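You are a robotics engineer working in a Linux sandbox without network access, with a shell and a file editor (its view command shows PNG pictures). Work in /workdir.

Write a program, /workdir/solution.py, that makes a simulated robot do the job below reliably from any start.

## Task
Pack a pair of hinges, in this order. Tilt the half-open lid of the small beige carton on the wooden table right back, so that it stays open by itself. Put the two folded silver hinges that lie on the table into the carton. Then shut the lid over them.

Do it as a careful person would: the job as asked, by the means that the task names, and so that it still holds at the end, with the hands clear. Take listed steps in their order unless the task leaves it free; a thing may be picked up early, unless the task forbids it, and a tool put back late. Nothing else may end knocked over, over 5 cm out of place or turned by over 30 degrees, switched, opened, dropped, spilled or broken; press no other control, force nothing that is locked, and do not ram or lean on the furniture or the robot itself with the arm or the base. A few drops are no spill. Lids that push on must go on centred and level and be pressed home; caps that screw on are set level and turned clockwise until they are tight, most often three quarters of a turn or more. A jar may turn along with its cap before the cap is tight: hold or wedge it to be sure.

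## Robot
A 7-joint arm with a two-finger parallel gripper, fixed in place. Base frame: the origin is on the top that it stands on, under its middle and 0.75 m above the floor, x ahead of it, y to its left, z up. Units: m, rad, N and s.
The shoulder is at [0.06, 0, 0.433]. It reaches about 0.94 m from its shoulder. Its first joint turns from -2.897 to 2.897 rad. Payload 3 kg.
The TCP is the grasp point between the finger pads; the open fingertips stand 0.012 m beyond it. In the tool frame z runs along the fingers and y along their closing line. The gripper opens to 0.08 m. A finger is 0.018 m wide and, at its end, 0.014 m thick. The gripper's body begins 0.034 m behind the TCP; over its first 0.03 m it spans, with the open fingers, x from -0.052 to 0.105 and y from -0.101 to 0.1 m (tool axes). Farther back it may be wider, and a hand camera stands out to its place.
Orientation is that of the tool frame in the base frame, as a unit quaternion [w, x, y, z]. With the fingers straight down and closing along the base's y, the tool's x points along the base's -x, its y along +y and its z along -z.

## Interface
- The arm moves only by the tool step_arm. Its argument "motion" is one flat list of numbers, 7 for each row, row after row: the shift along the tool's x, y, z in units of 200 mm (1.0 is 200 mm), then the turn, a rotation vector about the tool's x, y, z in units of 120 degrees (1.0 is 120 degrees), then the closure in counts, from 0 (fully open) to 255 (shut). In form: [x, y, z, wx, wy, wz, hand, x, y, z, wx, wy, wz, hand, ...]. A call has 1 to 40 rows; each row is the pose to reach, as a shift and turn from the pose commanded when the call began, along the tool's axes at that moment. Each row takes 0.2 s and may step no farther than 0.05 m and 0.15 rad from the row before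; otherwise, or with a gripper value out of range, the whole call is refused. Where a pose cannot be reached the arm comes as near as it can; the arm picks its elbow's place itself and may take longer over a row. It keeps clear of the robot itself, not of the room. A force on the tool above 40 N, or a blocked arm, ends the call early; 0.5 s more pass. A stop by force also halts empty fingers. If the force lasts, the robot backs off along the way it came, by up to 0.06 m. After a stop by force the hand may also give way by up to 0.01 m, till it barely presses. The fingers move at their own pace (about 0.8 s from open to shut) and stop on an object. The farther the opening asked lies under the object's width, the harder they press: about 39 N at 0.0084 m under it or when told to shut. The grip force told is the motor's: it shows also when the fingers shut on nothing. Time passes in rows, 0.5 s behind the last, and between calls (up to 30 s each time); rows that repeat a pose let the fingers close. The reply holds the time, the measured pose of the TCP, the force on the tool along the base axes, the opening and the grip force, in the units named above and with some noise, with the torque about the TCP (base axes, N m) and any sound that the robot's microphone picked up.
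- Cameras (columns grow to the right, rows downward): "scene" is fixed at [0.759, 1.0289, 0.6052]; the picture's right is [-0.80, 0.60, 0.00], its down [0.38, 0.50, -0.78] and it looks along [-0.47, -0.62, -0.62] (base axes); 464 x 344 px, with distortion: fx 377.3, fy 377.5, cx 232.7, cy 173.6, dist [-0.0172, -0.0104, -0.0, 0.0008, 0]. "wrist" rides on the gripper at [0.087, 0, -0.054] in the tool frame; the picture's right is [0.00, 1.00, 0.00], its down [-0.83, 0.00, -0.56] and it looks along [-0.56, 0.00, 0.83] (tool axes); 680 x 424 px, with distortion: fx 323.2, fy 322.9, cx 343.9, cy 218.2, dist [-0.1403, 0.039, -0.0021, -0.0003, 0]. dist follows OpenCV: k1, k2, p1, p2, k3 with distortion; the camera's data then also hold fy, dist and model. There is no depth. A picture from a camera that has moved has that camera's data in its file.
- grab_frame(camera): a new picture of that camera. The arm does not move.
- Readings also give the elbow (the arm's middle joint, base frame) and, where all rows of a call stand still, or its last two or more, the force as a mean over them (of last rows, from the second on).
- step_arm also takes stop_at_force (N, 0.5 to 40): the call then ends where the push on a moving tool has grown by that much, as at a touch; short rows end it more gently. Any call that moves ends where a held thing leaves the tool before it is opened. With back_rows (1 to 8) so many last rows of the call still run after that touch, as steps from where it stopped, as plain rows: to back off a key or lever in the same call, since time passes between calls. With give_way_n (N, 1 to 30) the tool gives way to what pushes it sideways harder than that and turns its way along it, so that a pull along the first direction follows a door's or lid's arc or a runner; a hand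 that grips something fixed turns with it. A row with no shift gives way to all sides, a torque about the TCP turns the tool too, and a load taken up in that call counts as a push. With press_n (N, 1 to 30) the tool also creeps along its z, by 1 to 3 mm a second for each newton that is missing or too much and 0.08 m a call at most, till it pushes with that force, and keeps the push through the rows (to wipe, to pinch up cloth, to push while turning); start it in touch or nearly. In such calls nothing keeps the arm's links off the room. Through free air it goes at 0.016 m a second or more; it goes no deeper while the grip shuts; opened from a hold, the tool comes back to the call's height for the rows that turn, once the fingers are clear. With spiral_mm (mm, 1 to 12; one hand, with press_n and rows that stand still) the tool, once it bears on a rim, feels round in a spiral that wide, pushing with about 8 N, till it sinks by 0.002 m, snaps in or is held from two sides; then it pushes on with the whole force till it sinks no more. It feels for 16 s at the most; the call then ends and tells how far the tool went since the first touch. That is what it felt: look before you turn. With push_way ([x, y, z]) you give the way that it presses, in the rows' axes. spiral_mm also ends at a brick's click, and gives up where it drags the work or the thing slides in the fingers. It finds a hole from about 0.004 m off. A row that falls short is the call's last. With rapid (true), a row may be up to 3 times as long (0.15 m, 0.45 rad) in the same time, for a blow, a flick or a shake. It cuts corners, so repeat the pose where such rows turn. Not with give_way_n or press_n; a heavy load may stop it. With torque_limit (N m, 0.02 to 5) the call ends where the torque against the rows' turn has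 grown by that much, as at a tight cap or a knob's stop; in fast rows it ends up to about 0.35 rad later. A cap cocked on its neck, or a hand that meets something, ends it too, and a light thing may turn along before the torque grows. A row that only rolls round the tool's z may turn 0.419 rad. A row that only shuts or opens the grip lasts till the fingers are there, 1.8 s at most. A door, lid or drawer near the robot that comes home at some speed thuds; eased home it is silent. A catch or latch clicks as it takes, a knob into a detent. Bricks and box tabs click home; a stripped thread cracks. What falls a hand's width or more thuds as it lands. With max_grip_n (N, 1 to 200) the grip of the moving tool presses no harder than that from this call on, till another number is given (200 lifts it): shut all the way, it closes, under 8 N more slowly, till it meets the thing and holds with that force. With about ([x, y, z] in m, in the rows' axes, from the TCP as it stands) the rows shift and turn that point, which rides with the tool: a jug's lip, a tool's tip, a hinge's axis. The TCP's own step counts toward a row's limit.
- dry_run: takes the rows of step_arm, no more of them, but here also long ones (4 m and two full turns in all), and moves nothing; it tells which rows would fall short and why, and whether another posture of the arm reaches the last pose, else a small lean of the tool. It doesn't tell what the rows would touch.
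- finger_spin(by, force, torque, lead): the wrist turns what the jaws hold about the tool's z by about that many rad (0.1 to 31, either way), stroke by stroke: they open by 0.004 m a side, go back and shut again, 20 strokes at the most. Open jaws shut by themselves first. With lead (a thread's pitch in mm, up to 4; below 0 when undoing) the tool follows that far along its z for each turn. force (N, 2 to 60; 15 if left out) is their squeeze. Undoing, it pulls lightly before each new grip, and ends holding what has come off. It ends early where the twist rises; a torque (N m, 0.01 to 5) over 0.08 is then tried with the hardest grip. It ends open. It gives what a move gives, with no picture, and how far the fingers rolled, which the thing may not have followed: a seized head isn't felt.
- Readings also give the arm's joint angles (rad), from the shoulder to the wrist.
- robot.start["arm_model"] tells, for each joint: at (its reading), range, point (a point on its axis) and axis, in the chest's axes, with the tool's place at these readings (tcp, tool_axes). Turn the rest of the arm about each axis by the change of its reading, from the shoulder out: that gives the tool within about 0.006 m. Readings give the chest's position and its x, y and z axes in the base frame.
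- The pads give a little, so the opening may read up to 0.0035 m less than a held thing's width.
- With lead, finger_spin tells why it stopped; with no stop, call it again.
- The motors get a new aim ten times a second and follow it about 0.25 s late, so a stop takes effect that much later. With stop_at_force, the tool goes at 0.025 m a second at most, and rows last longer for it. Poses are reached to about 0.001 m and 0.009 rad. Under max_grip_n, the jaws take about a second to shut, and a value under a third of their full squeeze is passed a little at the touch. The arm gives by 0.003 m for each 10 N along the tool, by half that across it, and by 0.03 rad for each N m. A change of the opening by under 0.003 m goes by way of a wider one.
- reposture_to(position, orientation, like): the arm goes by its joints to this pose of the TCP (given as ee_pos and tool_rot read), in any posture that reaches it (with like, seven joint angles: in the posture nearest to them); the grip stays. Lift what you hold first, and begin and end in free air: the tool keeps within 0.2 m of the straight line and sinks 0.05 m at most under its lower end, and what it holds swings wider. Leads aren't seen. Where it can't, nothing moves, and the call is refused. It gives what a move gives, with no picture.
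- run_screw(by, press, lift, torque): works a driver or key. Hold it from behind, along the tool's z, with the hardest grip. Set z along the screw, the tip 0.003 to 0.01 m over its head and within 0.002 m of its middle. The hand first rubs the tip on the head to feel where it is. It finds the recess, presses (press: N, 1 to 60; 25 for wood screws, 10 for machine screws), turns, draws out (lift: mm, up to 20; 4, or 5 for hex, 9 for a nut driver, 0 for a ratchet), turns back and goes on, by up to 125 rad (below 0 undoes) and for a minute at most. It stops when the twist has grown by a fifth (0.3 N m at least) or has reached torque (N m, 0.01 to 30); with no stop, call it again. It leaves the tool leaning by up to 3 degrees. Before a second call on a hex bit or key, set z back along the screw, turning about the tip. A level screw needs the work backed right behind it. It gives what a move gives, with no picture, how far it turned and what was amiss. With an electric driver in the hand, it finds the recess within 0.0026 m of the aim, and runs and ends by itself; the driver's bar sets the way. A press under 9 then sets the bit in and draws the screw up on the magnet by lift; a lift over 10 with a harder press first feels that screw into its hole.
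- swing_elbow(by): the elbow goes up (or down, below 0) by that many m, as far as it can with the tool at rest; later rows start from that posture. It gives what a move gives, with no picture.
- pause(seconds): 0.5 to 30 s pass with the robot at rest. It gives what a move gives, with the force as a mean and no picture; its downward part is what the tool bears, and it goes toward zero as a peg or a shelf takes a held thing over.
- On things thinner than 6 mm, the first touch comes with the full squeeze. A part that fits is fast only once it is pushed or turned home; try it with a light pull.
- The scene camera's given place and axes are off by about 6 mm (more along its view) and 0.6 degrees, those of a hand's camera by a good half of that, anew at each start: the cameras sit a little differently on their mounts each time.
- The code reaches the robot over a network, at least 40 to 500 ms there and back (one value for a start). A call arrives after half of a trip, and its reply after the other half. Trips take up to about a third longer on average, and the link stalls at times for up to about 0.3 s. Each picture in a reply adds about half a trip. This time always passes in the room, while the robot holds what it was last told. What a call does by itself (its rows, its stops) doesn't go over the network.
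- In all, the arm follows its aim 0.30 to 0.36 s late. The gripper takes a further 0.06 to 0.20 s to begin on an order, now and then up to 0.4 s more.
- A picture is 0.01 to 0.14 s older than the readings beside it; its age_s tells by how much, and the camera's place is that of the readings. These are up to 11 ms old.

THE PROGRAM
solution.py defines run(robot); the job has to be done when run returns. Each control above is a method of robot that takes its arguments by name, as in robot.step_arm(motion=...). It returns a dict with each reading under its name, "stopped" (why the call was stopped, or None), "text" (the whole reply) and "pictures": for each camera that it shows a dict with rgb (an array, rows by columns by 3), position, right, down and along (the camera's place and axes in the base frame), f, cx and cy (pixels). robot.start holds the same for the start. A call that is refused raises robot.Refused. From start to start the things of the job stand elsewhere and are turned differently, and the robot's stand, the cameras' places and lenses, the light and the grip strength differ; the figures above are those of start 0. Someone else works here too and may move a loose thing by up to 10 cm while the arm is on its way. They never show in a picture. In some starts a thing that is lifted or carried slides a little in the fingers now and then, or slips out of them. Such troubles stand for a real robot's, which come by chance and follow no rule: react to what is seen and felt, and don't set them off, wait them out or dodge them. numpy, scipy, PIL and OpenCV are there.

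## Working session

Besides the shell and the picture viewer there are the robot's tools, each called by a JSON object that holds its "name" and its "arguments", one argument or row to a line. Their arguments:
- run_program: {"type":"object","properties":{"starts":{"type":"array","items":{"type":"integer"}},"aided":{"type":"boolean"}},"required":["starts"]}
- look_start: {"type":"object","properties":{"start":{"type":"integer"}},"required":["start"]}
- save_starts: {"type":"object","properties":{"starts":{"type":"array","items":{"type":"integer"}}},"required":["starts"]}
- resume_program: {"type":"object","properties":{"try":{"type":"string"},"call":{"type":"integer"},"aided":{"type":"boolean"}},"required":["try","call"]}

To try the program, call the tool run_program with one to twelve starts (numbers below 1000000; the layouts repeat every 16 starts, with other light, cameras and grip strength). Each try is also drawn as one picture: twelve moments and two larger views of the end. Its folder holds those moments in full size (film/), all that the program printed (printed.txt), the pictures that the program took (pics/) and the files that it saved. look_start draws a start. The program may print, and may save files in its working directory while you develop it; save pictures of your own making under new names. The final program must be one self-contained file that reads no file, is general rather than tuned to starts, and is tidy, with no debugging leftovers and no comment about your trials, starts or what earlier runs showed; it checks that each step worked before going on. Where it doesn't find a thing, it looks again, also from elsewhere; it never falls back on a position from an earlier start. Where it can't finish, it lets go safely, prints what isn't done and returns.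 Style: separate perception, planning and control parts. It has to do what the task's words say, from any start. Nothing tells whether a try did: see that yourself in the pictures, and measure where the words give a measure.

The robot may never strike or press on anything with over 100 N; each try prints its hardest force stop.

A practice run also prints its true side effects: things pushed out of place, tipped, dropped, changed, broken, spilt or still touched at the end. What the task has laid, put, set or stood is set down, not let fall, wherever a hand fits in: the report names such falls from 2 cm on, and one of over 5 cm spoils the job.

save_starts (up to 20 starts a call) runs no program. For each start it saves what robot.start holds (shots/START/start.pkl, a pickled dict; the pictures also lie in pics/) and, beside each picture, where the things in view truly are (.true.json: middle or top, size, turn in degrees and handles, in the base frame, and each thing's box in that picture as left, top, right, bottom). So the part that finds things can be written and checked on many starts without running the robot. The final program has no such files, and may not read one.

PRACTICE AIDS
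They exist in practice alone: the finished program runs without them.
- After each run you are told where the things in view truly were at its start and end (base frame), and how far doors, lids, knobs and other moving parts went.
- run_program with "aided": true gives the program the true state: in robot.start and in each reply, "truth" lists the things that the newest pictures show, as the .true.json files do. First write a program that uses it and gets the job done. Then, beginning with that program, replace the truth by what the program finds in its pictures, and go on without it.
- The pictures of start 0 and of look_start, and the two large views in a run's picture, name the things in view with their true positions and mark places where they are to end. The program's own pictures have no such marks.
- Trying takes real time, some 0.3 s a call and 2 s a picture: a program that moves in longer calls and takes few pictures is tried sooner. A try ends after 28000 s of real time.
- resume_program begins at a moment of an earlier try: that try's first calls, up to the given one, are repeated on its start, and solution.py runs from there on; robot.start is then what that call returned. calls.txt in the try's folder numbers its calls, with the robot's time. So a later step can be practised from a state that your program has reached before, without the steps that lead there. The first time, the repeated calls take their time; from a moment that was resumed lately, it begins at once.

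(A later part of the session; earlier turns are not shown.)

```bash
cd /workdir && wc -l src/* && cat dev/build.sh && cat src/0_head.py src/1_perception.py | head -420
```

```text
  237 src/0_head.py
  364 src/1_perception.py
  366 src/2_plan.py
  137 src/3_ctl.py
  402 src/4_job.py
 1506 total
#!/bin/sh
cd /workdir; cat src/0_head.py src/1_perception.py src/2_plan.py src/3_ctl.py src/4_job.py $@ > solution.py; python -m pyflakes solution.py 2>/dev/null; python -c "import ast;ast.parse(open('solution.py').read())"
"""Pack two folded hinges: open the carton's lid, lay the hinges in, shut the lid.

The file has five parts: shapes, perception, planning, control and the job itself.
Lengths are in metres and angles in radians, in the robot's base frame; the table is z = 0.
"""
from contextlib import suppress
from copy import copy
from dataclasses import astuple, dataclass, replace
from functools import cache
from itertools import combinations, pairwise, product

import cv2
import numpy as np
from scipy.optimize import least_squares, minimize
from scipy.spatial.transform import Rotation

rad = np.radians
UP = np.array([0.0, 0.0, 1.0])
SHOULDER = np.array([0.06, 0.0, 0.433])


class Trouble(Exception):
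    """A step that cannot be finished."""


# ======================================================================================
# Shapes
# ======================================================================================

HINGE_HALF = np.array([0.0375, 0.0104, 0.0026])
LEAF_LENGTH, KNUCKLE = 0.0194, 0.0026
CARTON_HALF_LENGTH, CARTON_HALF_WIDTH, CARTON_HEIGHT, CARD = 0.0475, 0.017, 0.027, 0.0015
LID_LENGTH, LID_STOP = 0.035, rad(150)
FLAP_RADIUS, FLAP_DEPTH, FLAP_HALF_LENGTH = 0.0322, 0.0082, 0.0427

FINGER_TIP, FINGER_HALF_WIDTH, FINGER_THICKNESS, MAX_OPENING = 0.012, 0.009, 0.014, 0.08
CAMERA_PLACE, CAMERA_SLANT = np.array([0.087, 0.0, -0.054]), rad(34.3)


def level(angle):
    """The level unit vector that points at this angle."""
    return np.array([np.cos(angle), np.sin(angle), 0.0])


def bearing(vector):
    return float(np.arctan2(vector[1], vector[0]))


def turn(rotation_vector):
    return cv2.Rodrigues(np.asarray(rotation_vector, float))[0]


def turn_between(first, second):
    """The rotation vector from one set of axes to another, along the first."""
    return Rotation.from_matrix(first.T @ second).as_rotvec()


def gap(first, second):
    """The distance between two places, seen from above."""
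    return float(np.hypot(first[0] - second[0], first[1] - second[1]))


@dataclass(frozen=True)
class Pose:
    """A place and three axes (the columns of a rotation matrix)."""
    place: np.ndarray
    axes: np.ndarray

    def outer(self, points):
        return self.place + np.asarray(points) @ self.axes.T

    def inner(self, points):
        return (np.asarray(points) - self.place) @ self.axes

    def shifted(self, shift):
        return Pose(self.place + shift, self.axes)

    def backed(self, distance):
        return self.shifted(-distance * self.axes[:, 2])

    def carrying(self, pose):
        return Pose(self.outer(pose.place), self.axes @ pose.axes)

    def holding(self, pose):
        return Pose(self.inner(pose.place), self.axes.T @ pose.axes)


CORNERS = np.array([[x, y, z] for x in (-1, 1) for y in (-1, 1) for z in (-1, 1)], float)
EDGES = np.array([(i, i | bit) for i in range(8) for bit in (1, 2, 4) if not i & bit])


@cache
def edge_points(half):
    """Points 3 mm apart along all twelve edges of a box."""
    return np.vstack([np.linspace(a, b, 2 + int(np.linalg.norm(b - a) / 0.003)) for a, b in (CORNERS * half)[EDGES]])


@dataclass(frozen=True)
class Box:
    pose: Pose
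    half: np.ndarray

    @staticmethod
    def spanning(frame, low, high):
        low, high = np.array(low, float), np.array(high, float)
        return Box(Pose(frame.outer((low + high) / 2), frame.axes), np.abs(high - low) / 2)

    def grown(self, margin):
        return Box(self.pose, np.maximum(self.half + margin, 0))

    def corners(self):
        return self.pose.outer(CORNERS * self.half)

    def outline(self):
        return self.pose.outer(edge_points(tuple(self.half.round(5))))

    def distance(self, points):
        """Signed distances of points from the box."""
        beyond = np.abs(self.pose.inner(points)) - self.half
        return np.linalg.norm(np.maximum(beyond, 0), axis=-1) + np.minimum(beyond.max(-1), 0)


BASE = Pose(np.zeros(3), np.eye(3))
STAND = Box.spanning(BASE, [-0.25, -0.125, 0.06], [0.15, 0.212, 0.105])


def level_pose(x, y, z, yaw):
    return Pose(np.array([x, y, z]), turn(UP * yaw))


def hinge_box(pose):
    """A folded hinge: its x runs along the knuckle, its z through the leaves."""
    return Box(pose, HINGE_HALF)


def finger_boxes(tool, opening):
    steps = [(FINGER_TIP, -0.007, FINGER_THICKNESS), (-0.007, -0.02, 0.022), (-0.02, -0.034, 0.028)]
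    return [Box.spanning(tool, [-FINGER_HALF_WIDTH, side * opening / 2, front],
                         [FINGER_HALF_WIDTH, side * (opening / 2 + thickness), back])
            for front, back, thickness in steps for side in (-1, 1)]


def finger_shades(tool, opening):
    """Boxes that cover all that the hand's camera sees of the fingers and their links."""
    links = [Box.spanning(tool, [-0.012, side * (opening / 2 + inner), front], [0.013, side * (opening / 2 + outer), back])
             for inner, outer, front, back in ((0.002, 0.03, -0.008, -0.02), (0.005, 0.05, -0.018, -0.04))
             for side in (-1, 1)]
    return [box.grown(0.0012) for box in finger_boxes(tool, opening)] + links


def palm_boxes(tool):
    return [Box.spanning(tool, [-0.052, -0.045, -0.2], [0.045, 0.045, -0.034]),
            Box.spanning(tool, [-0.033, -0.103, -0.1], [0.033, 0.103, -0.034]),
            Box.spanning(tool, [0.03, -0.028, -0.11], [0.112, 0.028, -0.034])]


@dataclass(frozen=True)
class Hinge:
    """A hinge at rest, with its x along the knuckle. Its leaves gape by an angle, and it lies on
    one of them or stands on both like a roof."""
    x: float
    y: float
    yaw: float
    gape: float = 0.0
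    roof: bool = False

    @property
    def place(self):
        return np.array([self.x, self.y, 0.0])

    @property
    def frame(self):
        return level_pose(self.x, self.y, KNUCKLE, self.yaw)

    @property
    def folded(self):
        return self.gape < rad(14) and not self.roof

    def _leaves(self, knuckle):
        first, (a, b, _) = (-(np.pi + self.gape) / 2 if self.roof else 0.0), HINGE_HALF
        return [Box.spanning(Pose(knuckle.place, knuckle.axes @ turn([angle, 0, 0])),
                             [-a, LEAF_LENGTH - 2 * b, 0], [a, LEAF_LENGTH, side * KNUCKLE])
                for angle, side in ((first, -1), (first + self.gape, 1))]

    def knuckle_frame(self):
        corners = np.vstack([leaf.corners() for leaf in self._leaves(BASE)])
        low, high = corners.min(0), corners.max(0)
        return self.frame.carrying(Pose(np.array([0, -(low[1] + high[1]) / 2, -low[2] - KNUCKLE]), BASE.axes))

    def boxes(self):
        return self._leaves(self.knuckle_frame()) if self.gape or self.roof else [hinge_box(self.frame)]


@dataclass(frozen=True)
class Carton:
    """The carton: its x runs along the lid's fold and its y from the fold to the front."""
    x: float
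    y: float
    yaw: float
    lid: float

    @property
    def frame(self):
        return level_pose(self.x, self.y, 0.0, self.yaw)

    @property
    def place(self):
        return np.array([self.x, self.y, 0.0])

    def shifted(self, shift):
        return replace(self, x=self.x + shift[0], y=self.y + shift[1])

    def lid_frame(self, angle=None):
        """At the fold: y runs out along the lid and z through its printed face."""
        fold = np.array([0.0, -CARTON_HALF_WIDTH, CARTON_HEIGHT])
        return self.frame.carrying(Pose(fold, turn([self.lid if angle is None else angle, 0, 0])))

    def body_box(self):
        a, b = CARTON_HALF_LENGTH, CARTON_HALF_WIDTH
        return Box.spanning(self.frame, [-a, -b, 0], [a, b, CARTON_HEIGHT])

    def mouth(self):
        a, b = CARTON_HALF_LENGTH - CARD, CARTON_HALF_WIDTH - CARD
        return Box.spanning(self.frame, [-a, -b, CARTON_HEIGHT], [a, b, CARTON_HEIGHT])

    def lid_boxes(self):
        lid, a, f = self.lid_frame(), CARTON_HALF_LENGTH, FLAP_HALF_LENGTH
        return [Box.spanning(lid, [-a, 0, -CARD / 2], [a, LID_LENGTH, CARD / 2]),
                Box.spanning(lid, [-f, FLAP_RADIUS - CARD / 2, -FLAP_DEPTH], [f, FLAP_RADIUS + CARD / 2, 0])]

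    def boxes(self):
        return [self.body_box()] + self.lid_boxes()

    def overhang(self):
        """The room under the open lid, out of which nothing can be lifted."""
        a, b = CARTON_HALF_LENGTH, CARTON_HALF_WIDTH
        return Box.spanning(self.frame, [-a, -b + LID_LENGTH * np.cos(self.lid), 0], [a, -b, CARTON_HEIGHT + 0.008])


# ======================================================================================
# Perception
# ======================================================================================

@dataclass(frozen=True)
class Tint:
    """A mix of log red, green and blue that doesn't change with the light's strength, and by how
    much the thing stands out from the wooden table in it."""
    mix: tuple
    contrast: float


STEEL = Tint((-1.0, 0.0, 1.0), 0.2)
SLOPING_STEEL = Tint(STEEL.mix, 0.11)
BEIGE = Tint((-0.56, 1.0, -0.44), 0.044)
PEN_WIDTH = 0.6
FALL_REACH = 0.2
MOUNT_SPREAD = np.array([0.003, 0.003, 0.003, 0.006, 0.006, 0.006, 0.006])


class View:
    """A picture without its lens distortion, and the place that it was taken from."""

    def __init__(self, picture):
        rgb, pad = np.asarray(picture["rgb"], np.float32), 40
        self.given_focal = np.array([picture["f"], picture.get("fy", picture["f"])], float)
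        self.middle = np.array([picture["cx"], picture["cy"]], float) + pad
        lens = np.array([[self.given_focal[0], 0, picture["cx"]], [0, self.given_focal[1], picture["cy"]], [0, 0, 1]])
        padded = lens + np.array([[0, 0, pad], [0, 0, pad], [0, 0, 0]])
        maps = cv2.initUndistortRectifyMap(lens, np.array(picture.get("dist", np.zeros(5)), float), None, padded,
                                           (rgb.shape[1] + 2 * pad, rgb.shape[0] + 2 * pad), cv2.CV_32FC1)
        self.colour = cv2.remap(np.log(cv2.GaussianBlur(rgb, (0, 0), 0.8) + 8), *maps, cv2.INTER_LINEAR,
                                borderMode=cv2.BORDER_REPLICATE)
        self.seen = cv2.remap(np.ones(rgb.shape[:2], np.float32), *maps, cv2.INTER_LINEAR) > 0.99
        axes = np.column_stack([picture["right"], picture["down"], picture["along"]])
        self.given = Pose(np.array(picture["position"], float), Rotation.from_matrix(axes).as_matrix())
        self.correct(np.zeros(7))

    def correct(self, mount):
        """Allow for how the camera sits: a shift, a turn and a change of its focal length."""
        self.eye = self.given.carrying(Pose(mount[:3], turn(mount[3:6])))
        self.focal = self.given_focal * (1 + mount[6])

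    def project(self, points):
        local = self.eye.inner(points)
        return self.middle + self.focal * local[..., :2] / np.maximum(local[..., 2:], 0.005)

    def on_table(self, pixels):
        rays = np.column_stack([(pixels - self.middle) / self.focal, np.ones(len(pixels))]) @ self.eye.axes.T
        return self.eye.place - rays * self.eye.place[2] / rays[:, 2:]

    def silhouette(self, boxes, window=None):
        """How much of each pixel of the window the boxes cover."""
        rows, columns = window or (slice(0, self.seen.shape[0]), slice(0, self.seen.shape[1]))
        mask = np.zeros((rows.stop - rows.start, columns.stop - columns.start), np.uint8)
        for box in boxes:
            pixels = self.project(box.corners()) - (columns.start, rows.start)
            cv2.fillConvexPoly(mask, cv2.convexHull(np.round(pixels * 16).astype(np.int32)), 255, cv2.LINE_AA, 4)
        return mask.astype(np.float32) / 255

    def without(self, boxes):
        """This view with what the boxes cover taken as not seen."""
        view = copy(self)
        view.seen = self.seen & (self.silhouette(boxes) == 0)
        return view

    def tint(self, tint):
        return self.colour @ np.array(tint.mix, np.float32)

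    def contours(self):
        shade = self.colour.mean(-1)
        slope = np.hypot(cv2.Sobel(shade, cv2.CV_32F, 1, 0), cv2.Sobel(shade, cv2.CV_32F, 0, 1))
        return cv2.GaussianBlur(np.minimum(slope, 0.5), (0, 0), 1.5)

    def sample(self, image, points):
        """The image's values at a grid of points."""
        return cv2.remap(image, self.project(points).astype(np.float32), None, cv2.INTER_LINEAR)

    def from_above(self, image, centre, reach, pitch):
        """The image laid out on the table's plane, which of it was seen, and where each pixel lies."""
        line = np.arange(-reach, reach, pitch)
        places = np.stack([*np.meshgrid(centre[0] + line, centre[1] + line), np.zeros((len(line),) * 2)], -1)
        return self.sample(image, places), self.sample(self.seen.astype(np.float32), places) > 0.99, places


def grain_matches(first, second, search, half=20):
    """Pairs of places at which two plans of the table show the same patch of grain."""
    (a, seen_a, places), (b, seen_b, _) = first, second
    border, pitch, pairs = half + search, places[0, 1, 0] - places[0, 0, 0], []
    for row, column in product(range(border, len(a) - border, 24), repeat=2):
        patch = np.s_[row - half:row + half + 1, column - half:column + half + 1]
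        if seen_a[patch].all() and seen_b[patch].all():
            around = b[row - border:row + border + 1, column - border:column + border + 1]
            likeness = cv2.matchTemplate(around, a[patch], cv2.TM_CCOEFF_NORMED)
            _, best, _, (x, y) = cv2.minMaxLoc(likeness)
            if best > 0.7 and 0 < min(x, y) and max(x, y) < 2 * search:
                low, high = likeness[[y, y - 1], [x - 1, x]], likeness[[y, y + 1], [x + 1, x]]
                shift = np.array([x, y]) - search + (low - high) / (2 * (low + high - 2 * best) - 1e-9)
                pairs.append((places[row, column], places[row, column] + pitch * np.append(shift, 0)))
    return np.array(pairs).reshape(-1, 2, 3)


def mount_error(views, centre):
    """How the hand's camera really sits: so that the table's grain lies alike in all views."""
    def plan(view):
        shade, seen, places = view.from_above(view.colour.mean(-1), centre, 0.2, 0.0007)
        grain = cv2.GaussianBlur(shade, (0, 0), 1.0) - cv2.GaussianBlur(shade, (0, 0), 6)
        return np.clip(grain, -0.08, 0.08), seen, places

    def misfits(mount, matches):
        for view in views:
            view.correct(mount)
        apart = [(a.on_table(in_a) - b.on_table(in_b))[:, :2].ravel() for a, b, in_a, in_b in matches]
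        return np.concatenate([1000 * part for part in apart] + [0.2 * mount / MOUNT_SPREAD])

    mount = np.zeros(7)
    for search, scatter in ((20, 1.0), (5, 0.3)):
        misfits(mount, [])
        matches = []
        for (a, plan_a), (b, plan_b) in combinations([(view, plan(view)) for view in views], 2):
            pairs = grain_matches(plan_a, plan_b, search)
            matches.append((a, b, a.project(pairs[:, 0]), b.project(pairs[:, 1])))
        mount = least_squares(misfits, mount, args=(matches,), loss="cauchy", f_scale=scatter, x_scale=0.003).x
    return mount if np.all(np.abs(mount) < 4 * MOUNT_SPREAD) else np.zeros(7)


class Patch:
    """The part of a view round a thing, with each pixel's evidence for it from -1 to 1."""

    def __init__(self, view, tint, boxes, margin):
        grown = [box.grown(margin) for box in boxes]
        pixels = view.project(np.vstack([box.corners() for box in grown]))
        size = np.array(view.seen.shape[::-1])
        low = np.clip(pixels.min(0), 0, size - 1).astype(int)
        high = np.clip(pixels.max(0), low + 1, size).astype(int)
        self.view, self.window = view, np.s_[low[1]:high[1], low[0]:high[0]]
        self.seen = view.seen[self.window]
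        values = view.tint(tint)[self.window]
        around = self.seen & (view.silhouette([box.grown(0.003) for box in boxes], self.window) == 0)
        self.table = np.median(values[around]) if around.any() else values.max()
        self.evidence = np.clip(4 * (values - self.table) / tint.contrast - 2, -1, 1).astype(np.float32) * self.seen
        self.pitch = view.eye.inner(boxes[0].pose.place)[2] / view.focal[0]

    def ignoring(self, other):
        """Leave out the pixels that speak for another thing."""
        self.seen = self.seen & (cv2.blur(other.evidence, (3, 3)) < 0.5)
        self.evidence *= self.seen
        return self

    def score(self, boxes):
        """The area that speaks for the boxes, less the area that speaks against them."""
        drawn = [box.grown(-PEN_WIDTH * self.pitch) for box in boxes]
        return float(np.vdot(self.view.silhouette(drawn, self.window), self.evidence)) * self.pitch ** 2

    def agreement(self, boxes, holes=()):
        """From 0 to 1: how well the thing fills the boxes' outline, but for the holes, and stops at it."""
        inside = self.view.silhouette(boxes, self.window) > 0.5
        near = self.view.silhouette([box.grown(0.005) for box in boxes], self.window) > 0.5
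        counted = self.seen & (self.view.silhouette(holes, self.window) < 0.5)
        found = counted & (self.evidence > 0)
        if (inside & self.seen).sum() < 0.3 * self.view.silhouette(boxes).sum() or (inside & counted).sum() < 20:
            return 0.0
        return (inside & found).sum() / ((inside & counted) | (near & found)).sum()


def descend(cost, start, size, tries):
    simplex = np.vstack([start, start + size * np.eye(len(start))])
    return minimize(cost, start, method="Nelder-Mead",
                    options=dict(initial_simplex=simplex, xatol=0.02, fatol=np.inf, maxfev=tries))


def best_fit(patches, shape, starts, steps):
    """The numbers for which shape(numbers) gives the boxes that fit the patches best, and their score."""
    def cost(scaled):
        boxes = shape(scaled * steps)
        return -sum(patch.score(boxes) for patch in patches)

    steps = np.array(steps)
    best = min((descend(cost, np.array(start) / steps, 1.0, 120) for start in starts), key=lambda fit: fit.fun)
    best = descend(cost, descend(cost, best.x, -0.5, 200).x, 0.2, 200)
    return best.x * steps, -best.fun
```

```bash
cd /workdir && cat src/0_head.py src/1_perception.py | tail -n +421
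```

```text
def blobs(view, tint, lengths, widths):
    """(x, y, yaw) of the oblong spots of this tint, as if they lay on the table; the boldest first."""
    pitch = 0.002
    centre = view.on_table(view.middle[None])[0]
    values, seen, places = view.from_above(view.tint(tint), centre, min(0.8, 1.4 * view.eye.place[2]), pitch)
    if not seen.any():
        return []
    values = cv2.GaussianBlur(np.where(seen, values, np.median(values[seen])), (0, 0), 1.2)
    disc = cv2.getStructuringElement(cv2.MORPH_ELLIPSE, (int(widths[1] / pitch) | 1,) * 2)
    ground = cv2.morphologyEx(cv2.GaussianBlur(values, (0, 0), 2.5), cv2.MORPH_OPEN, disc)
    bold = (values - ground) / tint.contrast
    spots = []
    for threshold in (0.55, 0.8):
        mask = cv2.morphologyEx((bold > threshold).astype(np.uint8), cv2.MORPH_OPEN, np.ones((4, 4), np.uint8))
        for contour in cv2.findContours(mask, cv2.RETR_EXTERNAL, cv2.CHAIN_APPROX_SIMPLE)[0]:
            middle, sides, angle = cv2.minAreaRect(contour)
            width, length = pitch * (np.sort(sides) + 1)
            filled = cv2.contourArea(contour) / max(1.0, sides[0] * sides[1])
            place = places[0, 0, :2] + pitch * np.array(middle)
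            if (lengths[0] < length < lengths[1] and widths[0] < width < widths[1] and filled > 0.6
                    and gap(place, SHOULDER) < 1.05 and all(gap(place, spot[1:]) > 0.015 for spot in spots)):
                spots.append((-filled, *place, rad(angle + (90 if sides[0] < sides[1] else 0))))
    return [spot[1:] for spot in sorted(spots)]


def fit_carton(views, guesses, lid_known=False):
    """The carton near one of the guesses that fits the views best, and its worst agreement."""
    def carton(numbers):
        return Carton(*numbers[:3], guesses[0].lid if lid_known else np.clip(numbers[3], 0, LID_STOP + rad(4)))

    count = 3 if lid_known else 4
    around = guesses[0].boxes()
    patches = [Patch(view, BEIGE, around, 0.035).ignoring(Patch(view, STEEL, around, 0.035)) for view in views]
    numbers, _ = best_fit(patches, lambda numbers: carton(numbers).boxes(),
                          [astuple(guess)[:count] for guess in guesses], [0.004, 0.004, 0.06, 0.15][:count])
    best = carton(numbers)
    holes = [] if rad(20) < best.lid < rad(100) else [best.mouth()]
    return best, min(patch.agreement(best.boxes(), holes) for patch in patches)


def carton_guesses(x, y, yaw, lids=(rad(65), rad(10), rad(140))):
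    """Either side of a spot may be the front, and of an open carton the spot may be the lid alone."""
    return [Carton(x, y, yaw + flip, lid).shifted(shift * level(yaw + flip + np.pi / 2))
            for lid in lids for shift in ((0.015, 0.032) if lid > np.pi / 2 else (0.0,)) for flip in (0, np.pi)]


def carton_spots(view):
    return blobs(view, BEIGE, (0.075, 0.15), (0.024, 0.095))


def hinge_spots(view, tint):
    return blobs(view, tint, (0.055, 0.105), (0.012, 0.055))


def fit_hinge(views, guess, may_gape=False, tint=STEEL):
    """The hinge near the guess that fits the views best, and its worst agreement."""
    patches = [Patch(view, tint, guess.boxes(), 0.022) for view in views]
    start, steps = [guess.x, guess.y, guess.yaw], [0.003, 0.003, 0.06]
    start, score = best_fit(patches, lambda numbers: Hinge(*numbers).boxes(), [start], steps)
    fits = [(1.02 * score, Hinge(*start))]
    for roof, flips in ((False, (0, np.pi)), (True, (0,))) if may_gape else ():
        def hinge(numbers):
            return Hinge(*numbers[:3], np.clip(numbers[3], 0, np.pi), roof)

        starts = [[*start[:2], start[2] + flip, gape] for flip in flips for gape in rad([35, 90, 150])]
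        numbers, score = best_fit(patches, lambda numbers: hinge(numbers).boxes(), starts, steps + [0.3])
        fits.append((score, hinge(numbers)))
    best = max(fits, key=lambda fit: fit[0])[1]
    return best, min(patch.agreement(best.boxes()) for patch in patches)


def carton_in(views, last, lid_known):
    """The carton where it last was or else anywhere in the views, or None."""
    lids = [last.lid] if lid_known else [last.lid, *rad([5, 65, 110, 145])]
    best, agreement = fit_carton(views, [replace(last, lid=lid) for lid in lids], lid_known)
    if agreement < 0.85:
        for spot in carton_spots(views[-1])[:3]:
            if gap(spot, last.place) < 0.2:
                other, other_agreement = fit_carton(views, carton_guesses(*spot, lids), lid_known)
                if other_agreement > agreement + 0.03:
                    best, agreement = other, other_agreement
    return best if agreement > 0.62 else None


def fit_fallen_hinge(views, guess):
    """A fall may have spread the leaves, and a sloping leaf mirrors the table and looks dull."""
    bright = fit_hinge(views, guess, may_gape=True)
    if bright[1] > 0.85:
        return bright
    return max(bright, fit_hinge(views, guess, may_gape=True, tint=SLOPING_STEEL), key=lambda fit: fit[1])


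def hinges_in(view, fall=None, least=0.8):
    """The hinges in a view, the likeliest first. Near the place of a fall they needn't look folded."""
    fits = [fit_hinge([view], Hinge(*spot)) for spot in hinge_spots(view, STEEL)[:10]]
    hinges = [hinge for hinge, agreement in sorted(fits, key=lambda fit: -fit[1]) if agreement > least]
    for tint in (SLOPING_STEEL, STEEL) if fall is not None else ():
        for spot in hinge_spots(view, tint):
            if gap(spot, fall) < FALL_REACH and all(gap(spot, hinge.place) > 0.015 for hinge in hinges):
                hinge, agreement = fit_hinge([view], Hinge(*spot), tint=tint)
                hinges += [hinge] if agreement > 0.55 else []
    return hinges


def hinges_on_table(views, fall):
    """The hinges that two views from different sides show in the same places. What lies lower or
    higher than the table seems to shift between them."""
    first, second = (hinges_in(view, fall, 0.82) for view in views)
    return [hinge for hinge in second if any(gap(hinge.place, other.place) < 0.014 for other in first)]


def carton_on_table(views):
    """The carton that two views from different sides show in the same place, or None."""
    first, second = (carton_spots(view) for view in views)
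    spots = [spot for spot in second if any(gap(spot, other) < 0.05 for other in first)]
    carton, agreement = max((fit_carton(views, carton_guesses(*spot)) for spot in spots[:3]),
                            key=lambda fit: fit[1], default=(None, 0.0))
    return carton if agreement > 0.66 else None


def pattern_of(values):
    """A grid of values as a unit vector, with less weight on lines that run all along its rows."""
    values = values - values.mean(1, keepdims=True) / 2 - values.mean() / 2
    return values / (np.linalg.norm(values) + 1e-9)


class Markings:
    """The holes, joints and rim of a hinge in the fingers, by which it is followed while it is carried."""

    def __init__(self, view, tool, held):
        self.held = held
        self.heel = held.outer([FINGER_HALF_WIDTH - HINGE_HALF[0], 0, 0])
        along, across = np.meshgrid(np.arange(-0.016, 0.0385, 0.0006), np.arange(-0.0115, 0.0116, 0.0006))
        self.points = np.stack([along, across, np.full_like(along, -KNUCKLE)], -1)
        self.pattern = self._read(view.contours(), view, tool, np.zeros(5))

    def _slid(self, numbers):
        rotation = turn([0, *numbers[3:]])
        return Pose(self.heel + numbers[:3] + rotation @ (self.held.place - self.heel), rotation @ self.held.axes)

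    def _read(self, contours, view, tool, numbers):
        return pattern_of(view.sample(contours, tool.carrying(self._slid(numbers)).outer(self.points)))

    def follow(self, view, tool):
        """Where the hinge now sits in the tool's frame, slid along the pads or tipped about its heel,
        and how alike it looks, from 0 to 1."""
        contours, steps = view.contours(), np.array([0.002, 0.0007, 0.002, 0.05, 0.015])

        def cost(scaled):
            likeness = np.vdot(self._read(contours, view, tool, scaled * steps), self.pattern)
            return 0.004 * np.linalg.norm(scaled) - likeness

        grid = [np.array([x, 0, z, pitch, 0.0]) for x in range(-6, 7) for z in (-2, 0, 2) for pitch in range(-16, 5)]
        best = min((descend(cost, start, 0.7, 300) for start in sorted(grid, key=cost)[:6]), key=lambda fit: fit.fun)
        return self._slid(best.x * steps), -best.fun


def steel_on(view, carton):
    """How many square metres of steel show through the carton's mouth, and how many on the rest of it."""
    patch = Patch(view, STEEL, carton.boxes(), 0.02)
    mouth = view.silhouette([carton.mouth().grown(0.0005)], patch.window) > 0.5
    rest = (view.silhouette(carton.boxes(), patch.window) > 0.5) & ~mouth
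    steel = cv2.morphologyEx((patch.evidence > 0).astype(np.uint8), cv2.MORPH_OPEN, np.ones((3, 3), np.uint8)) > 0
    return (steel & mouth).sum() * patch.pitch ** 2, (steel & rest).sum() * patch.pitch ** 2


def bare_table(view, hinge):
    """A test of whether a box lies over bare table, as the view shows it round the hinge."""
    bare = view.seen.copy()
    for tint, most in ((STEEL, 0.4), (BEIGE, 0.85)):
        excess = cv2.GaussianBlur(view.tint(tint), (0, 0), 2) - Patch(view, tint, hinge.boxes(), 0.02).table
        bare &= (-0.9 < excess / tint.contrast) & (excess / tint.contrast < most)
    bare |= view.silhouette([box.grown(0.004) for box in hinge.boxes()]) > 0

    def is_bare(box):
        corners = view.project(box.corners())
        return (corners > 0).all() and (corners < bare.shape[::-1]).all() and bare[view.silhouette([box]) > 0].mean() > 0.97

    return is_bare
```

```bash
cd /workdir && cat src/2_plan.py
```

```text
# ======================================================================================
# Planning
# ======================================================================================

UPPER_ARM, FOREARM, FOREARM_KINK, WRIST_BACK, WRIST_SIDE = 0.3266, 0.3928, 0.2116, 0.207, 0.088
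WRIST_SPAN, WRIST_BEND = (0.225, 0.715), rad(30)
WRIST_TWIST = (rad(70), rad(380))
TRAVEL_HEIGHT, SURVEY_HEIGHT = 0.09, 0.46
PINCH_OPENING, PICK_OPENING, RELEASE_OPENING = 0.019, 0.036, 0.027
PINCH_RADIUS, PINCH_END = 0.023, rad(119)
CARRY_HEIGHT, CARRY_ROOM, WAITING_DISTANCE, TOW = 0.011, 0.006, 0.058, 0.025


def tool_axes(heading, lean=0.0):
    """Fingers down and the camera's side at this heading; a lean points the fingers that way."""
    ahead = level(heading)
    return np.column_stack([ahead, np.cross(-UP, ahead), -UP]) @ turn([0, lean, 0])


def tool_with(point, at, axes):
    """The pose with these axes that brings a point of the tool to a place."""
    return Pose(at - axes @ np.asarray(point), axes)


def azimuth(place):
    return bearing(place - SHOULDER)


def swing_of(pose):
    """The rotation vector that takes fingers from straight down to this pose's lean."""
    axis = np.cross(-UP, pose.axes[:, 2])
    size = np.linalg.norm(axis)
    return axis if size < 1e-9 else axis / size * np.arctan2(size, -pose.axes[2, 2])


def twist_of(pose):
    """The hand's heading from the arm's own, counted round the way that the last joint can go."""
    heading = bearing(turn(-swing_of(pose)) @ pose.axes[:, 0])
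    return (heading - azimuth(pose.place) - rad(45)) % (2 * np.pi) + rad(45)


def wrist_span(pose):
    """How far the wrist is from the shoulder."""
    x, y, z = pose.backed(WRIST_BACK).inner(SHOULDER)
    return float(np.hypot(np.hypot(x, y) - WRIST_SIDE, z))


def wrist_bend(pose):
    """By how much the fingers point farther outward than the forearm, with the elbow up."""
    along, wrist = pose.axes[:, 2], pose.backed(WRIST_BACK).place
    outward = level(azimuth(wrist))
    side = outward - (outward @ along) * along
    wrist = wrist - WRIST_SIDE * side / np.linalg.norm(side) - SHOULDER
    span = np.linalg.norm(wrist)
    dip = (np.arctan2(-wrist[2], wrist @ outward) + FOREARM_KINK
           + np.arccos(np.clip((FOREARM ** 2 + span ** 2 - UPPER_ARM ** 2) / (2 * FOREARM * span), -1, 1)))
    forearm = np.cos(dip) * outward - np.sin(dip) * UP
    return float(np.sign(dip - np.arctan2(-along[2], along @ outward)) * np.arccos(np.clip(forearm @ along, -1, 1)))


def in_reach(pose):
    return (WRIST_SPAN[0] <= wrist_span(pose) <= WRIST_SPAN[1] and wrist_bend(pose) <= WRIST_BEND
            and WRIST_TWIST[0] <= twist_of(pose) <= WRIST_TWIST[1])


def within_reach(pose, margin=0.003):
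    """The pose, drawn in or pushed out as far as the arm needs."""
    outward = level(azimuth(pose.place))
    for _ in range(150):
        span = wrist_span(pose)
        if span > WRIST_SPAN[1] - margin:
            pose = pose.shifted(-0.002 * outward)
        elif span < WRIST_SPAN[0] + margin or wrist_bend(pose) > WRIST_BEND:
            pose = pose.shifted(0.002 * outward)
        else:
            break
    return pose


def easy_joints(pose):
    """Joint angles near which the arm holds this pose with its elbow up."""
    return [azimuth(pose.place), 0.4, 0.0, 2.3, 0.0, 0.6, np.pi - twist_of(pose)]


def clearance(first, second):
    """The least distance between two groups of boxes; below zero they overlap."""
    least = 0.05
    for a in first:
        for b in second:
            if b.distance(a.pose.place) - np.linalg.norm(a.half) < least:
                least = min(least, a.distance(b.outline()).min(), b.distance(a.outline()).min())
    return least


def hand_clearance(tool, opening, obstacles):
    """The hand's distance from the obstacles, and the palm's from the table."""
    palm = palm_boxes(tool)
    lowest = min(box.corners()[:, 2].min() for box in palm)
    return min(lowest - 0.01, clearance(palm + finger_boxes(tool, opening), obstacles))


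def sweep(start, goal, pivot=(0, 0, 0), step=0.04):
    """Poses in which a point of the tool goes straight while the wrist turns the way that it can."""
    twists, swings = (twist_of(start), twist_of(goal)), (swing_of(start), swing_of(goal))
    first, last = start.outer(pivot), goal.outer(pivot)
    count = 2 + int(max(np.linalg.norm(last - first), 0.16 * abs(twists[1] - twists[0])) / step)
    for share in np.linspace(0, 1, count):
        heading = azimuth(start.place + share * (goal.place - start.place)) + twists[0] + share * (twists[1] - twists[0])
        axes = turn(swings[0] + share * (swings[1] - swings[0])) @ tool_axes(heading)
        yield tool_with(pivot, first + share * (last - first), axes)


def raised(pose, is_clear):
    """The lowest pose in reach above this one that passes a test."""
    poses = (within_reach(pose.shifted(lift * UP), margin=0.0) for lift in np.arange(0, 0.2, 0.003))
    return next(filter(is_clear, poses), pose.shifted(0.2 * UP))


def travel(start, goal, height=TRAVEL_HEIGHT):
    """Up, across and down, keeping off the stand."""
    ends = (pose.shifted(max(0.0, height - pose.place[2]) * UP) for pose in (start, goal))
    return [raised(within_reach(pose), lambda pose: clearance(palm_boxes(pose), [STAND]) > 0.012)
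            for pose in sweep(*ends)] + [goal]


def view_pose(target, heading, distance, lean=0.0):
    """The pose from which the hand's camera looks at the target, or the nearest in reach."""
    twist = np.clip((heading - azimuth(target) - rad(45)) % (2 * np.pi) + rad(45), rad(85), rad(365))
    sight = np.array([-np.sin(CAMERA_SLANT), 0, np.cos(CAMERA_SLANT)])
    pose = tool_with(CAMERA_PLACE + distance * sight, target, tool_axes(azimuth(target) + twist, lean))
    return within_reach(pose.shifted(max(0.0, TRAVEL_HEIGHT - pose.place[2]) * UP), margin=0.01)


def survey_poses(target, twist):
    """Two poses above everything on the table that look at the target from different sides."""
    poses = [view_pose(target, azimuth(target) + twist, 0.56, lean) for lean in rad([45, 15])]
    return [within_reach(pose.shifted((SURVEY_HEIGHT - pose.place[2]) * UP), margin=0.02) for pose in poses]


def handy_heading(place, axis):
    """Of the two headings along an axis, the one nearer to the middle of the wrist's range."""
    return min((axis, axis + np.pi), key=lambda h: abs(twist_of(Pose(place, tool_axes(h))) - rad(215)))


def lid_views(carton):
    """From before and behind one end: between them the outlines tell any angle of the lid."""
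    along, front = level(handy_heading(carton.place, carton.yaw)), carton.frame.axes[:, 1]
    return [view_pose(carton.frame.outer([0, -0.005, 0.03]), bearing(along + side * front), 0.2) for side in (-1.5, 0.6)]


def tip_toward(axes, way):
    """The corner, edge or face of the shut fingertips that lies farthest along a way."""
    tips = np.array([[x * FINGER_HALF_WIDTH, y * FINGER_THICKNESS, FINGER_TIP] for x in (-1, 1) for y in (-1, 1)])
    ahead = tips @ axes.T @ way
    return tips[ahead > ahead.max() - 0.0002].mean(0)


def first_in_reach(paths):
    for path in paths:
        if all(in_reach(pose) for pose in path):
            return path
    raise Trouble("it is out of the arm's reach")


def stances(place, axis):
    """(heading, lean) along an axis: upright first, then leaning outward for a longer reach."""
    heading = handy_heading(place, axis)
    for lean in rad([0, 10, 20, 30]):
        for way in (heading, heading + np.pi):
            yield way, lean * np.sign(np.cos(way - azimuth(place)))


def pinch_arc(carton):
    """Fingers along the lid, with their pads on both its faces below the flap, swinging it about its
    fold for as far as the palm stays off the table."""
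    def pinch(angle, heading, lean):
        lid = carton.lid_frame(angle)
        along, out = level(heading), -lid.axes[:, 1]
        return Pose(lid.outer([0, PINCH_RADIUS, 0]),
                    np.column_stack([along, np.cross(out, along), out]) @ turn([0, lean, 0]))

    angles = np.linspace(carton.lid, PINCH_END, 2 + int(abs(PINCH_END - carton.lid) / rad(3)))
    return first_in_reach([pinch(angle, *stance) for angle in angles] for stance in stances(carton.place, carton.yaw))


def past_flap(pinch, carton, distance):
    """A pose this far out along the lid from a pinch, with the lid and its flap midway between the fingers."""
    inward = pinch.axes[:, 1] * np.sign(pinch.axes[:, 1] @ carton.frame.axes[:, 1])
    out = np.cross(inward, carton.frame.axes[:, 0])
    return within_reach(pinch.shifted((FLAP_DEPTH - CARD / 2) / 2 * inward + distance * out * np.sign(out[2])), margin=0.0)


def flap_press_arc(carton):
    """The shut fingertips ride on the flap's edge and take the lid down to its stop."""
    edges = [carton.lid_frame(angle).outer([0, FLAP_RADIUS, -FLAP_DEPTH]) - 0.0005 * UP
             for angle in np.arange(carton.lid - rad(4), LID_STOP + rad(2), rad(3))]
    holds = (tool_axes(*stance) for stance in stances(carton.place, carton.yaw))
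    return first_in_reach([tool_with(tip_toward(axes, -UP), edge, axes) for edge in edges] for axes in holds)


def closing_arc(fold, angle, length, thickness, overlap):
    """The shut fingers take a lid's or leaf's edge up from behind, then its outer face down.
    The fold's x is the axis and its y is where the edge ends up."""
    front, touches = fold.axes[:, 1], []
    for now in np.linspace(angle, 0, 2 + int(angle / rad(6))):
        swung = Pose(fold.place, fold.axes @ turn([now, 0, 0]))
        touch = (swung.outer([0, length, thickness]) - overlap * UP if now > np.pi / 2
                 else swung.outer([0, length - overlap, thickness]))
        touches.append(np.maximum(touch, [-np.inf, -np.inf, 0.002]))
    touches.insert(0, touches[0] - 0.008 * front + (0.008 * UP if angle < rad(60) else 0))
    across = handy_heading(fold.place, bearing(front))
    holds = (tool_axes(*stance) for stance in [(across, 0.0), *stances(fold.place, bearing(fold.axes[:, 0]))])
    return first_in_reach([tool_with(tip_toward(axes, front - UP), touch, axes) for touch in touches] for axes in holds)


def shutting_arc(carton):
    return closing_arc(carton.lid_frame(0.0), carton.lid, LID_LENGTH, CARD / 2, 0.007)


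def folding_arc(hinge):
    return closing_arc(hinge.knuckle_frame(), hinge.gape, LEAF_LENGTH, KNUCKLE, 0.005)


def squeeze_pose(hinge):
    """Fingers on the table on both sides of a hinge's middle."""
    holds = (tool_axes(*stance) for stance in stances(hinge.place, hinge.yaw))
    return first_in_reach([tool_with(tip_toward(axes, -UP), hinge.place + 0.0005 * UP, axes)] for axes in holds)[0]


def probe_pose(carton, height):
    """The shut fingers fit into the carton lengthwise; they lean so that the palm clears the lid."""
    back = -carton.frame.axes[:, 1]
    heading = handy_heading(carton.place, bearing(back))
    holds = (tool_axes(way, rad(10) * (level(way) @ back)) for way in (heading, heading + np.pi))
    middle = carton.place + 0.002 * back + (height + FINGER_HALF_WIDTH * np.sin(rad(10))) * UP
    return first_in_reach([tool_with([0, 0, FINGER_TIP], middle, axes)] for axes in holds)[0]


def pick_pose(hinge, heading, lean):
    """Grip a hinge across one end, with the rest of it pointing to the camera's side."""
    ahead = level(hinge.yaw) * np.sign(np.cos(heading - hinge.yaw))
    heel = hinge.place - (HINGE_HALF[0] - 0.001) * ahead
    return tool_with([-FINGER_HALF_WIDTH, 0, FINGER_TIP], heel, tool_axes(bearing(ahead), lean))


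def hover_over(pose, height):
    return within_reach(pose.shifted(height * UP), margin=0.0)


def pick_choices(hinge, obstacles, room=0.003):
    """(heading, lean) of the grips that the hand fits into and reaches, the best first."""
    choices = []
    if clearance(hinge.boxes(), obstacles) < 0.001:
        return choices
    for heading, lean in product((hinge.yaw, hinge.yaw + np.pi), rad([10, 5, 15, 0, 20, 25])):
        pose = pick_pose(hinge, heading, lean)
        if in_reach(pose):
            free = min(hand_clearance(p, PICK_OPENING, obstacles) for p in (pose, hover_over(pose, 0.025)))
            if free > room:
                cost = abs(lean - rad(4)) - 40 * min(free, 0.012) + 20 * max(0, wrist_span(pose) - 0.70)
                choices.append((cost, heading, lean))
    return [choice[1:] for choice in sorted(choices)]


def drag_touches(hinge, obstacles):
    """Poses in which the shut fingertips press on a hinge, the most upright first."""
    touches = []
    for lean, along, heading in product(rad([0, 8, 12, 15, 18, 21, 25, 30]), (0, -0.014, 0.014, -0.026, 0.026),
                                        rad(np.arange(0, 360, 10))):
        axes = tool_axes(heading, lean)
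        pose = tool_with(tip_toward(axes, -UP), hinge.frame.outer([along, 0, KNUCKLE]), axes)
        if len(touches) < 80 and in_reach(pose):
            room = min(hand_clearance(p, 0.0, obstacles) for p in (pose, pose.backed(0.02)))
            touches += [(lean + 10 * abs(along) - 30 * min(room, 0.008), pose)] if room > 0.003 else []
    return [pose for _, pose in sorted(touches, key=lambda touch: touch[0])]


def drag_path(hinge, obstacles, is_bare, room):
    """The poses of the shortest slide over bare table to where the hinge has room and can be gripped, or None."""
    def slide(distance, way, twist, share):
        return Hinge(*(hinge.place + share * distance * level(way))[:2], hinge.yaw + share * twist)

    moves = sorted(product((0.025, 0.045, 0.07, 0.1, 0.13), rad(np.arange(0, 360, 20)), rad([0, -30, 30, -60, 60])),
                   key=lambda move: move[0] + 0.04 * abs(move[2]))
    touches = drag_touches(hinge, obstacles)
    least = min(0.004, clearance(Hinge(hinge.x, hinge.y, hinge.yaw).boxes(), obstacles)) - 0.001
    for move in moves:
        hinges = [slide(*move, share) for share in np.linspace(0, 1, 6)]
        if (clearance(hinges[-1].boxes(), obstacles) > room and is_bare(hinge_box(hinges[-1].frame).grown(0.008))
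                and all(clearance(h.boxes(), obstacles) > least for h in hinges[1:-1])
                and pick_choices(hinges[-1], obstacles, room=0.007)):
            for touch in touches:
                path = [h.frame.carrying(hinge.frame.holding(touch)) for h in hinges]
                if all(map(in_reach, path)) and all(hand_clearance(pose, 0.0, obstacles) > 0.002 for pose in path[1:]):
                    return path
    return None


def towing_path(carton, hinge):
    """The shut fingers, just inside the carton, draw it by one wall a little away from a hinge."""
    local, half = carton.frame.inner(hinge.place)[:2], np.array([CARTON_HALF_LENGTH, CARTON_HALF_WIDTH])
    axis = np.argmax(np.abs(local) - half)
    away = -carton.frame.axes[:, axis] * np.sign(local[axis])
    play = half[axis] - CARD - (FINGER_THICKNESS, FINGER_HALF_WIDTH)[axis]
    return [probe_pose(carton.shifted(distance * away), 0.018) for distance in (max(0.0, play - 0.008), play + TOW)]


def placing_pose(carton, held, heading, floor):
    """The fingers don't fit into the carton: they stay over its rim and slant the hinge's free end
    down to the floor, no more steeply than they must. Returns None where no slant will do."""
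    ahead = level(carton.yaw) * np.sign(np.cos(heading - carton.yaw))
    toe, obstacles = held.outer([HINGE_HALF[0], 0, KNUCKLE]), carton.boxes()
    for lift, slant in product((0.0, 0.004, 0.008, 0.012), rad(np.arange(16, 38))):
        at = carton.place + (HINGE_HALF[0] - 0.001) * ahead + (floor + lift) * UP
        pose = tool_with(toe, at, tool_axes(bearing(ahead), -slant) @ held.axes.T)
        if in_reach(pose) and hand_clearance(pose, RELEASE_OPENING, obstacles) > 0.0015:
            return pose
    return None


def carried_over(pose, held, obstacles):
    """The pose, raised just enough for the hand and its hinge to clear the table and the obstacles."""
    def is_clear(pose):
        hinge = hinge_box(pose.carrying(held))
        return (hinge.corners()[:, 2].min() > CARRY_HEIGHT and clearance([hinge], obstacles) > CARRY_ROOM
                and hand_clearance(pose, 2 * HINGE_HALF[1], obstacles) > CARRY_ROOM)

    return raised(pose, is_clear)


def lined_up(carton, held, placing, x, y):
    """Upright fingers, turned as for placing, with the hinge on the table at a place in the carton's frame."""
    return tool_with(held.place, carton.frame.outer([x, y, KNUCKLE]), tool_axes(bearing(placing.axes[:, 0])))


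def carry_path(start, carton, held, placing, obstacles):
    """Round the carton to its front, low over the table: a hinge that falls far springs open."""
    x, y, _ = carton.frame.inner(start.outer(held.place))
    side = np.copysign(0.11, x)
    if y > 0.04:
        corners = [(np.clip(x, -0.07, 0.07), 0.075)]
    else:
        corners = [(side, 0.075)] if abs(x) > 0.11 else [(side, y), (side, 0.075)]
    stops = [start] + [lined_up(carton, held, placing, *corner) for corner in corners + [(0, WAITING_DISTANCE)]]
    poses = [carried_over(pose, held, obstacles) for leg in pairwise(stops) for pose in sweep(*leg, held.place, 0.02)]
    heights = [max(pose.place[2] for pose in poses[max(0, k - 1):k + 2]) for k in range(len(poses))]
    return [hover_over(pose, height - pose.place[2]) for pose, height in zip(poses, heights)]


def hop_path(start, carton, held, placing):
    """Up, with a halt that keeps the corner sharp, and across the front wall to the mouth."""
    over = carried_over(lined_up(carton, held, placing, 0, 0), held, carton.boxes())
    corner = start.shifted(max(0.0, over.place[2] - start.place[2]) * UP)
    return [corner, corner, over]


def best_placing(carton, held, floor, hand, bent_outward):
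    """The placing pose that turns the wrist least from where the hand is, or None."""
    def cost(pose):
        return (abs(twist_of(pose) - twist_of(hand)) + 100 * max(0, wrist_span(pose) - 0.70)
                + 10 * (bent_outward and wrist_bend(pose) < 0))

    poses = [placing_pose(carton, held, carton.yaw + flip, floor) for flip in (0, np.pi)]
    return min((pose for pose in poses if pose is not None), key=cost, default=None)
```

```bash
cd /workdir && cat src/3_ctl.py
```

```text
# ======================================================================================
# Control
# ======================================================================================

SKIM, GIVE = 0.0005, 0.0003


class Interrupted(Exception):
    """A move that ended before its last pose."""


class FellShort(Interrupted):
    """A move whose poses the joints could not follow."""


class Arm:
    """Moves the hand through poses given in the base frame."""

    def __init__(self, robot):
        self.robot = robot
        self.closure = 0.0
        self._note(robot.start)
        self.aim = self.pose

    def _note(self, reading):
        self.reading = reading
        w, x, y, z = reading["tool_rot"]
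        self.pose = Pose(np.array(reading["ee_pos"], float), Rotation.from_quat([x, y, z, w]).as_matrix())

    @property
    def opening(self):
        return float(self.reading["gripper_width"])

    def _rows(self, poses):
        return [float(value) for pose in poses for value in (
            *self.aim.inner(pose.place) / 0.2, *turn_between(self.aim.axes, pose.axes) / rad(120), self.closure)]

    def _steps(self, poses, step):
        steps, last = [], self.aim
        for pose in poses:
            shift, rotation = pose.place - last.place, turn_between(last.axes, pose.axes)
            count = 1 + int(max(np.linalg.norm(shift) / step, np.linalg.norm(rotation) / 0.14))
            steps += [Pose(last.place + shift * k / count, last.axes @ turn(rotation * k / count))
                      for k in range(1, count + 1)]
            last = pose
        return steps

    def move(self, poses, step=0.04, rest=1, bearing_down=False, **options):
        """Go through the poses. In free air the next move starts from the measured pose, which takes
        out the servo's error; while bearing down on something it starts from the commanded one."""
        steps = self._steps(poses, step)
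        steps += steps[-1:] * rest
        while steps:
            turned = np.array([np.linalg.norm(turn_between(self.aim.axes, p.axes)) for p in steps[:40]])
            count = int(np.argmax(turned > 2.8)) or len(turned)
            part, steps = steps[:count], steps[count:]
            self._note(self.robot.step_arm(motion=self._rows(part), **options))
            self.aim = part[-1]
            astray = (np.linalg.norm(self.pose.place - self.aim.place) > 0.008
                      or np.linalg.norm(turn_between(self.pose.axes, self.aim.axes)) > 0.04)
            if self.reading["stopped"] or astray:
                self.aim = self.pose
                raise Interrupted(self.reading["stopped"]) if self.reading["stopped"] else FellShort("the arm fell short")
        if not bearing_down:
            self.aim = self.pose

    def go(self, pose, height=TRAVEL_HEIGHT):
        self.move(travel(self.pose, pose, height))

    @property
    def wrist_flipped(self):
        """With its fifth joint wound this far, the wrist can hardly bend inward."""
        return abs(self.reading["joint angles"][4]) > 2.0

    def unwind(self):
        """The arm's rolling joints can wind up against each other: set them straight, high over the table."""
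        angles = self.reading["joint angles"]
        if abs(angles[2]) < 1.2 and abs(angles[4]) < 2.5:
            return
        high = hover_over(self.pose, max(0.0, 0.18 - self.pose.place[2]))
        for _ in range(4):
            with suppress(FellShort):
                self.move([high] if self.pose.place[2] < 0.15 else [])
        x, y, z, w = Rotation.from_matrix(high.axes).as_quat().tolist()
        with suppress(self.robot.Refused):
            self._note(self.robot.reposture_to(position=high.place.tolist(), orientation=[w, x, y, z],
                                               like=easy_joints(high)))
            self.aim = self.pose

    def settle(self, pose, tolerance=0.0007):
        """Take out what is left between the hand and a pose in free air."""
        for _ in range(2):
            if np.linalg.norm(self.pose.place - pose.place) > tolerance:
                self.move([pose], step=0.005)

    def touch_down(self, pose, force, guarded=0.006):
        """Come down to a pose, the last of the way slowly and only until the hand meets something.
        Returns the height that was left."""
        if self.pose.place[2] > pose.place[2] + guarded + 0.002:
            self.move([pose.shifted(guarded * UP)], step=0.012)
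            self.settle(pose.shifted(guarded * UP))
        try:
            self.move([pose], step=0.003, bearing_down=True, stop_at_force=force)
        except Interrupted:
            pass
        return self.pose.place[2] - pose.place[2]

    def skim_table(self):
        """Bring the fingertips just clear of the table: on it they jam as they shut, and any higher
        they miss a thin thing's lower edge. Returns whether they are there."""
        for _ in range(10):
            height = min(box.corners()[:, 2].min() for box in finger_boxes(self.pose, self.opening))
            push = (self.reading.get("mean force") or self.reading["contact_force"])[2]
            if height < SKIM + 0.00035 and push < 0.6:
                return True
            self.aim = self.pose
            self.move([self.pose.shifted(0.7 * (SKIM - height + GIVE * push) * UP)], rest=2)
        return False

    def press_along(self, poses, force, step=0.005):
        """Bear down with a steady force, and keep it through the poses."""
        down = [float(value) for value in -UP @ self.aim.axes]
        self.move(poses[:1] * 5 + poses, step, bearing_down=True, press_n=force, push_way=down)

    def set_fingers(self, opening):
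        """The opening for the moves to come."""
        self.closure = float(np.clip(255 * (1 - opening / MAX_OPENING), 0, 255))

    def grip(self, opening, force=200, rest=3):
        """Move the fingers alone."""
        self.set_fingers(opening)
        self.move([self.aim], rest=rest, bearing_down=True, max_grip_n=force)

    def picture(self, camera):
        return self.robot.grab_frame(camera=camera)["pictures"][camera]
```

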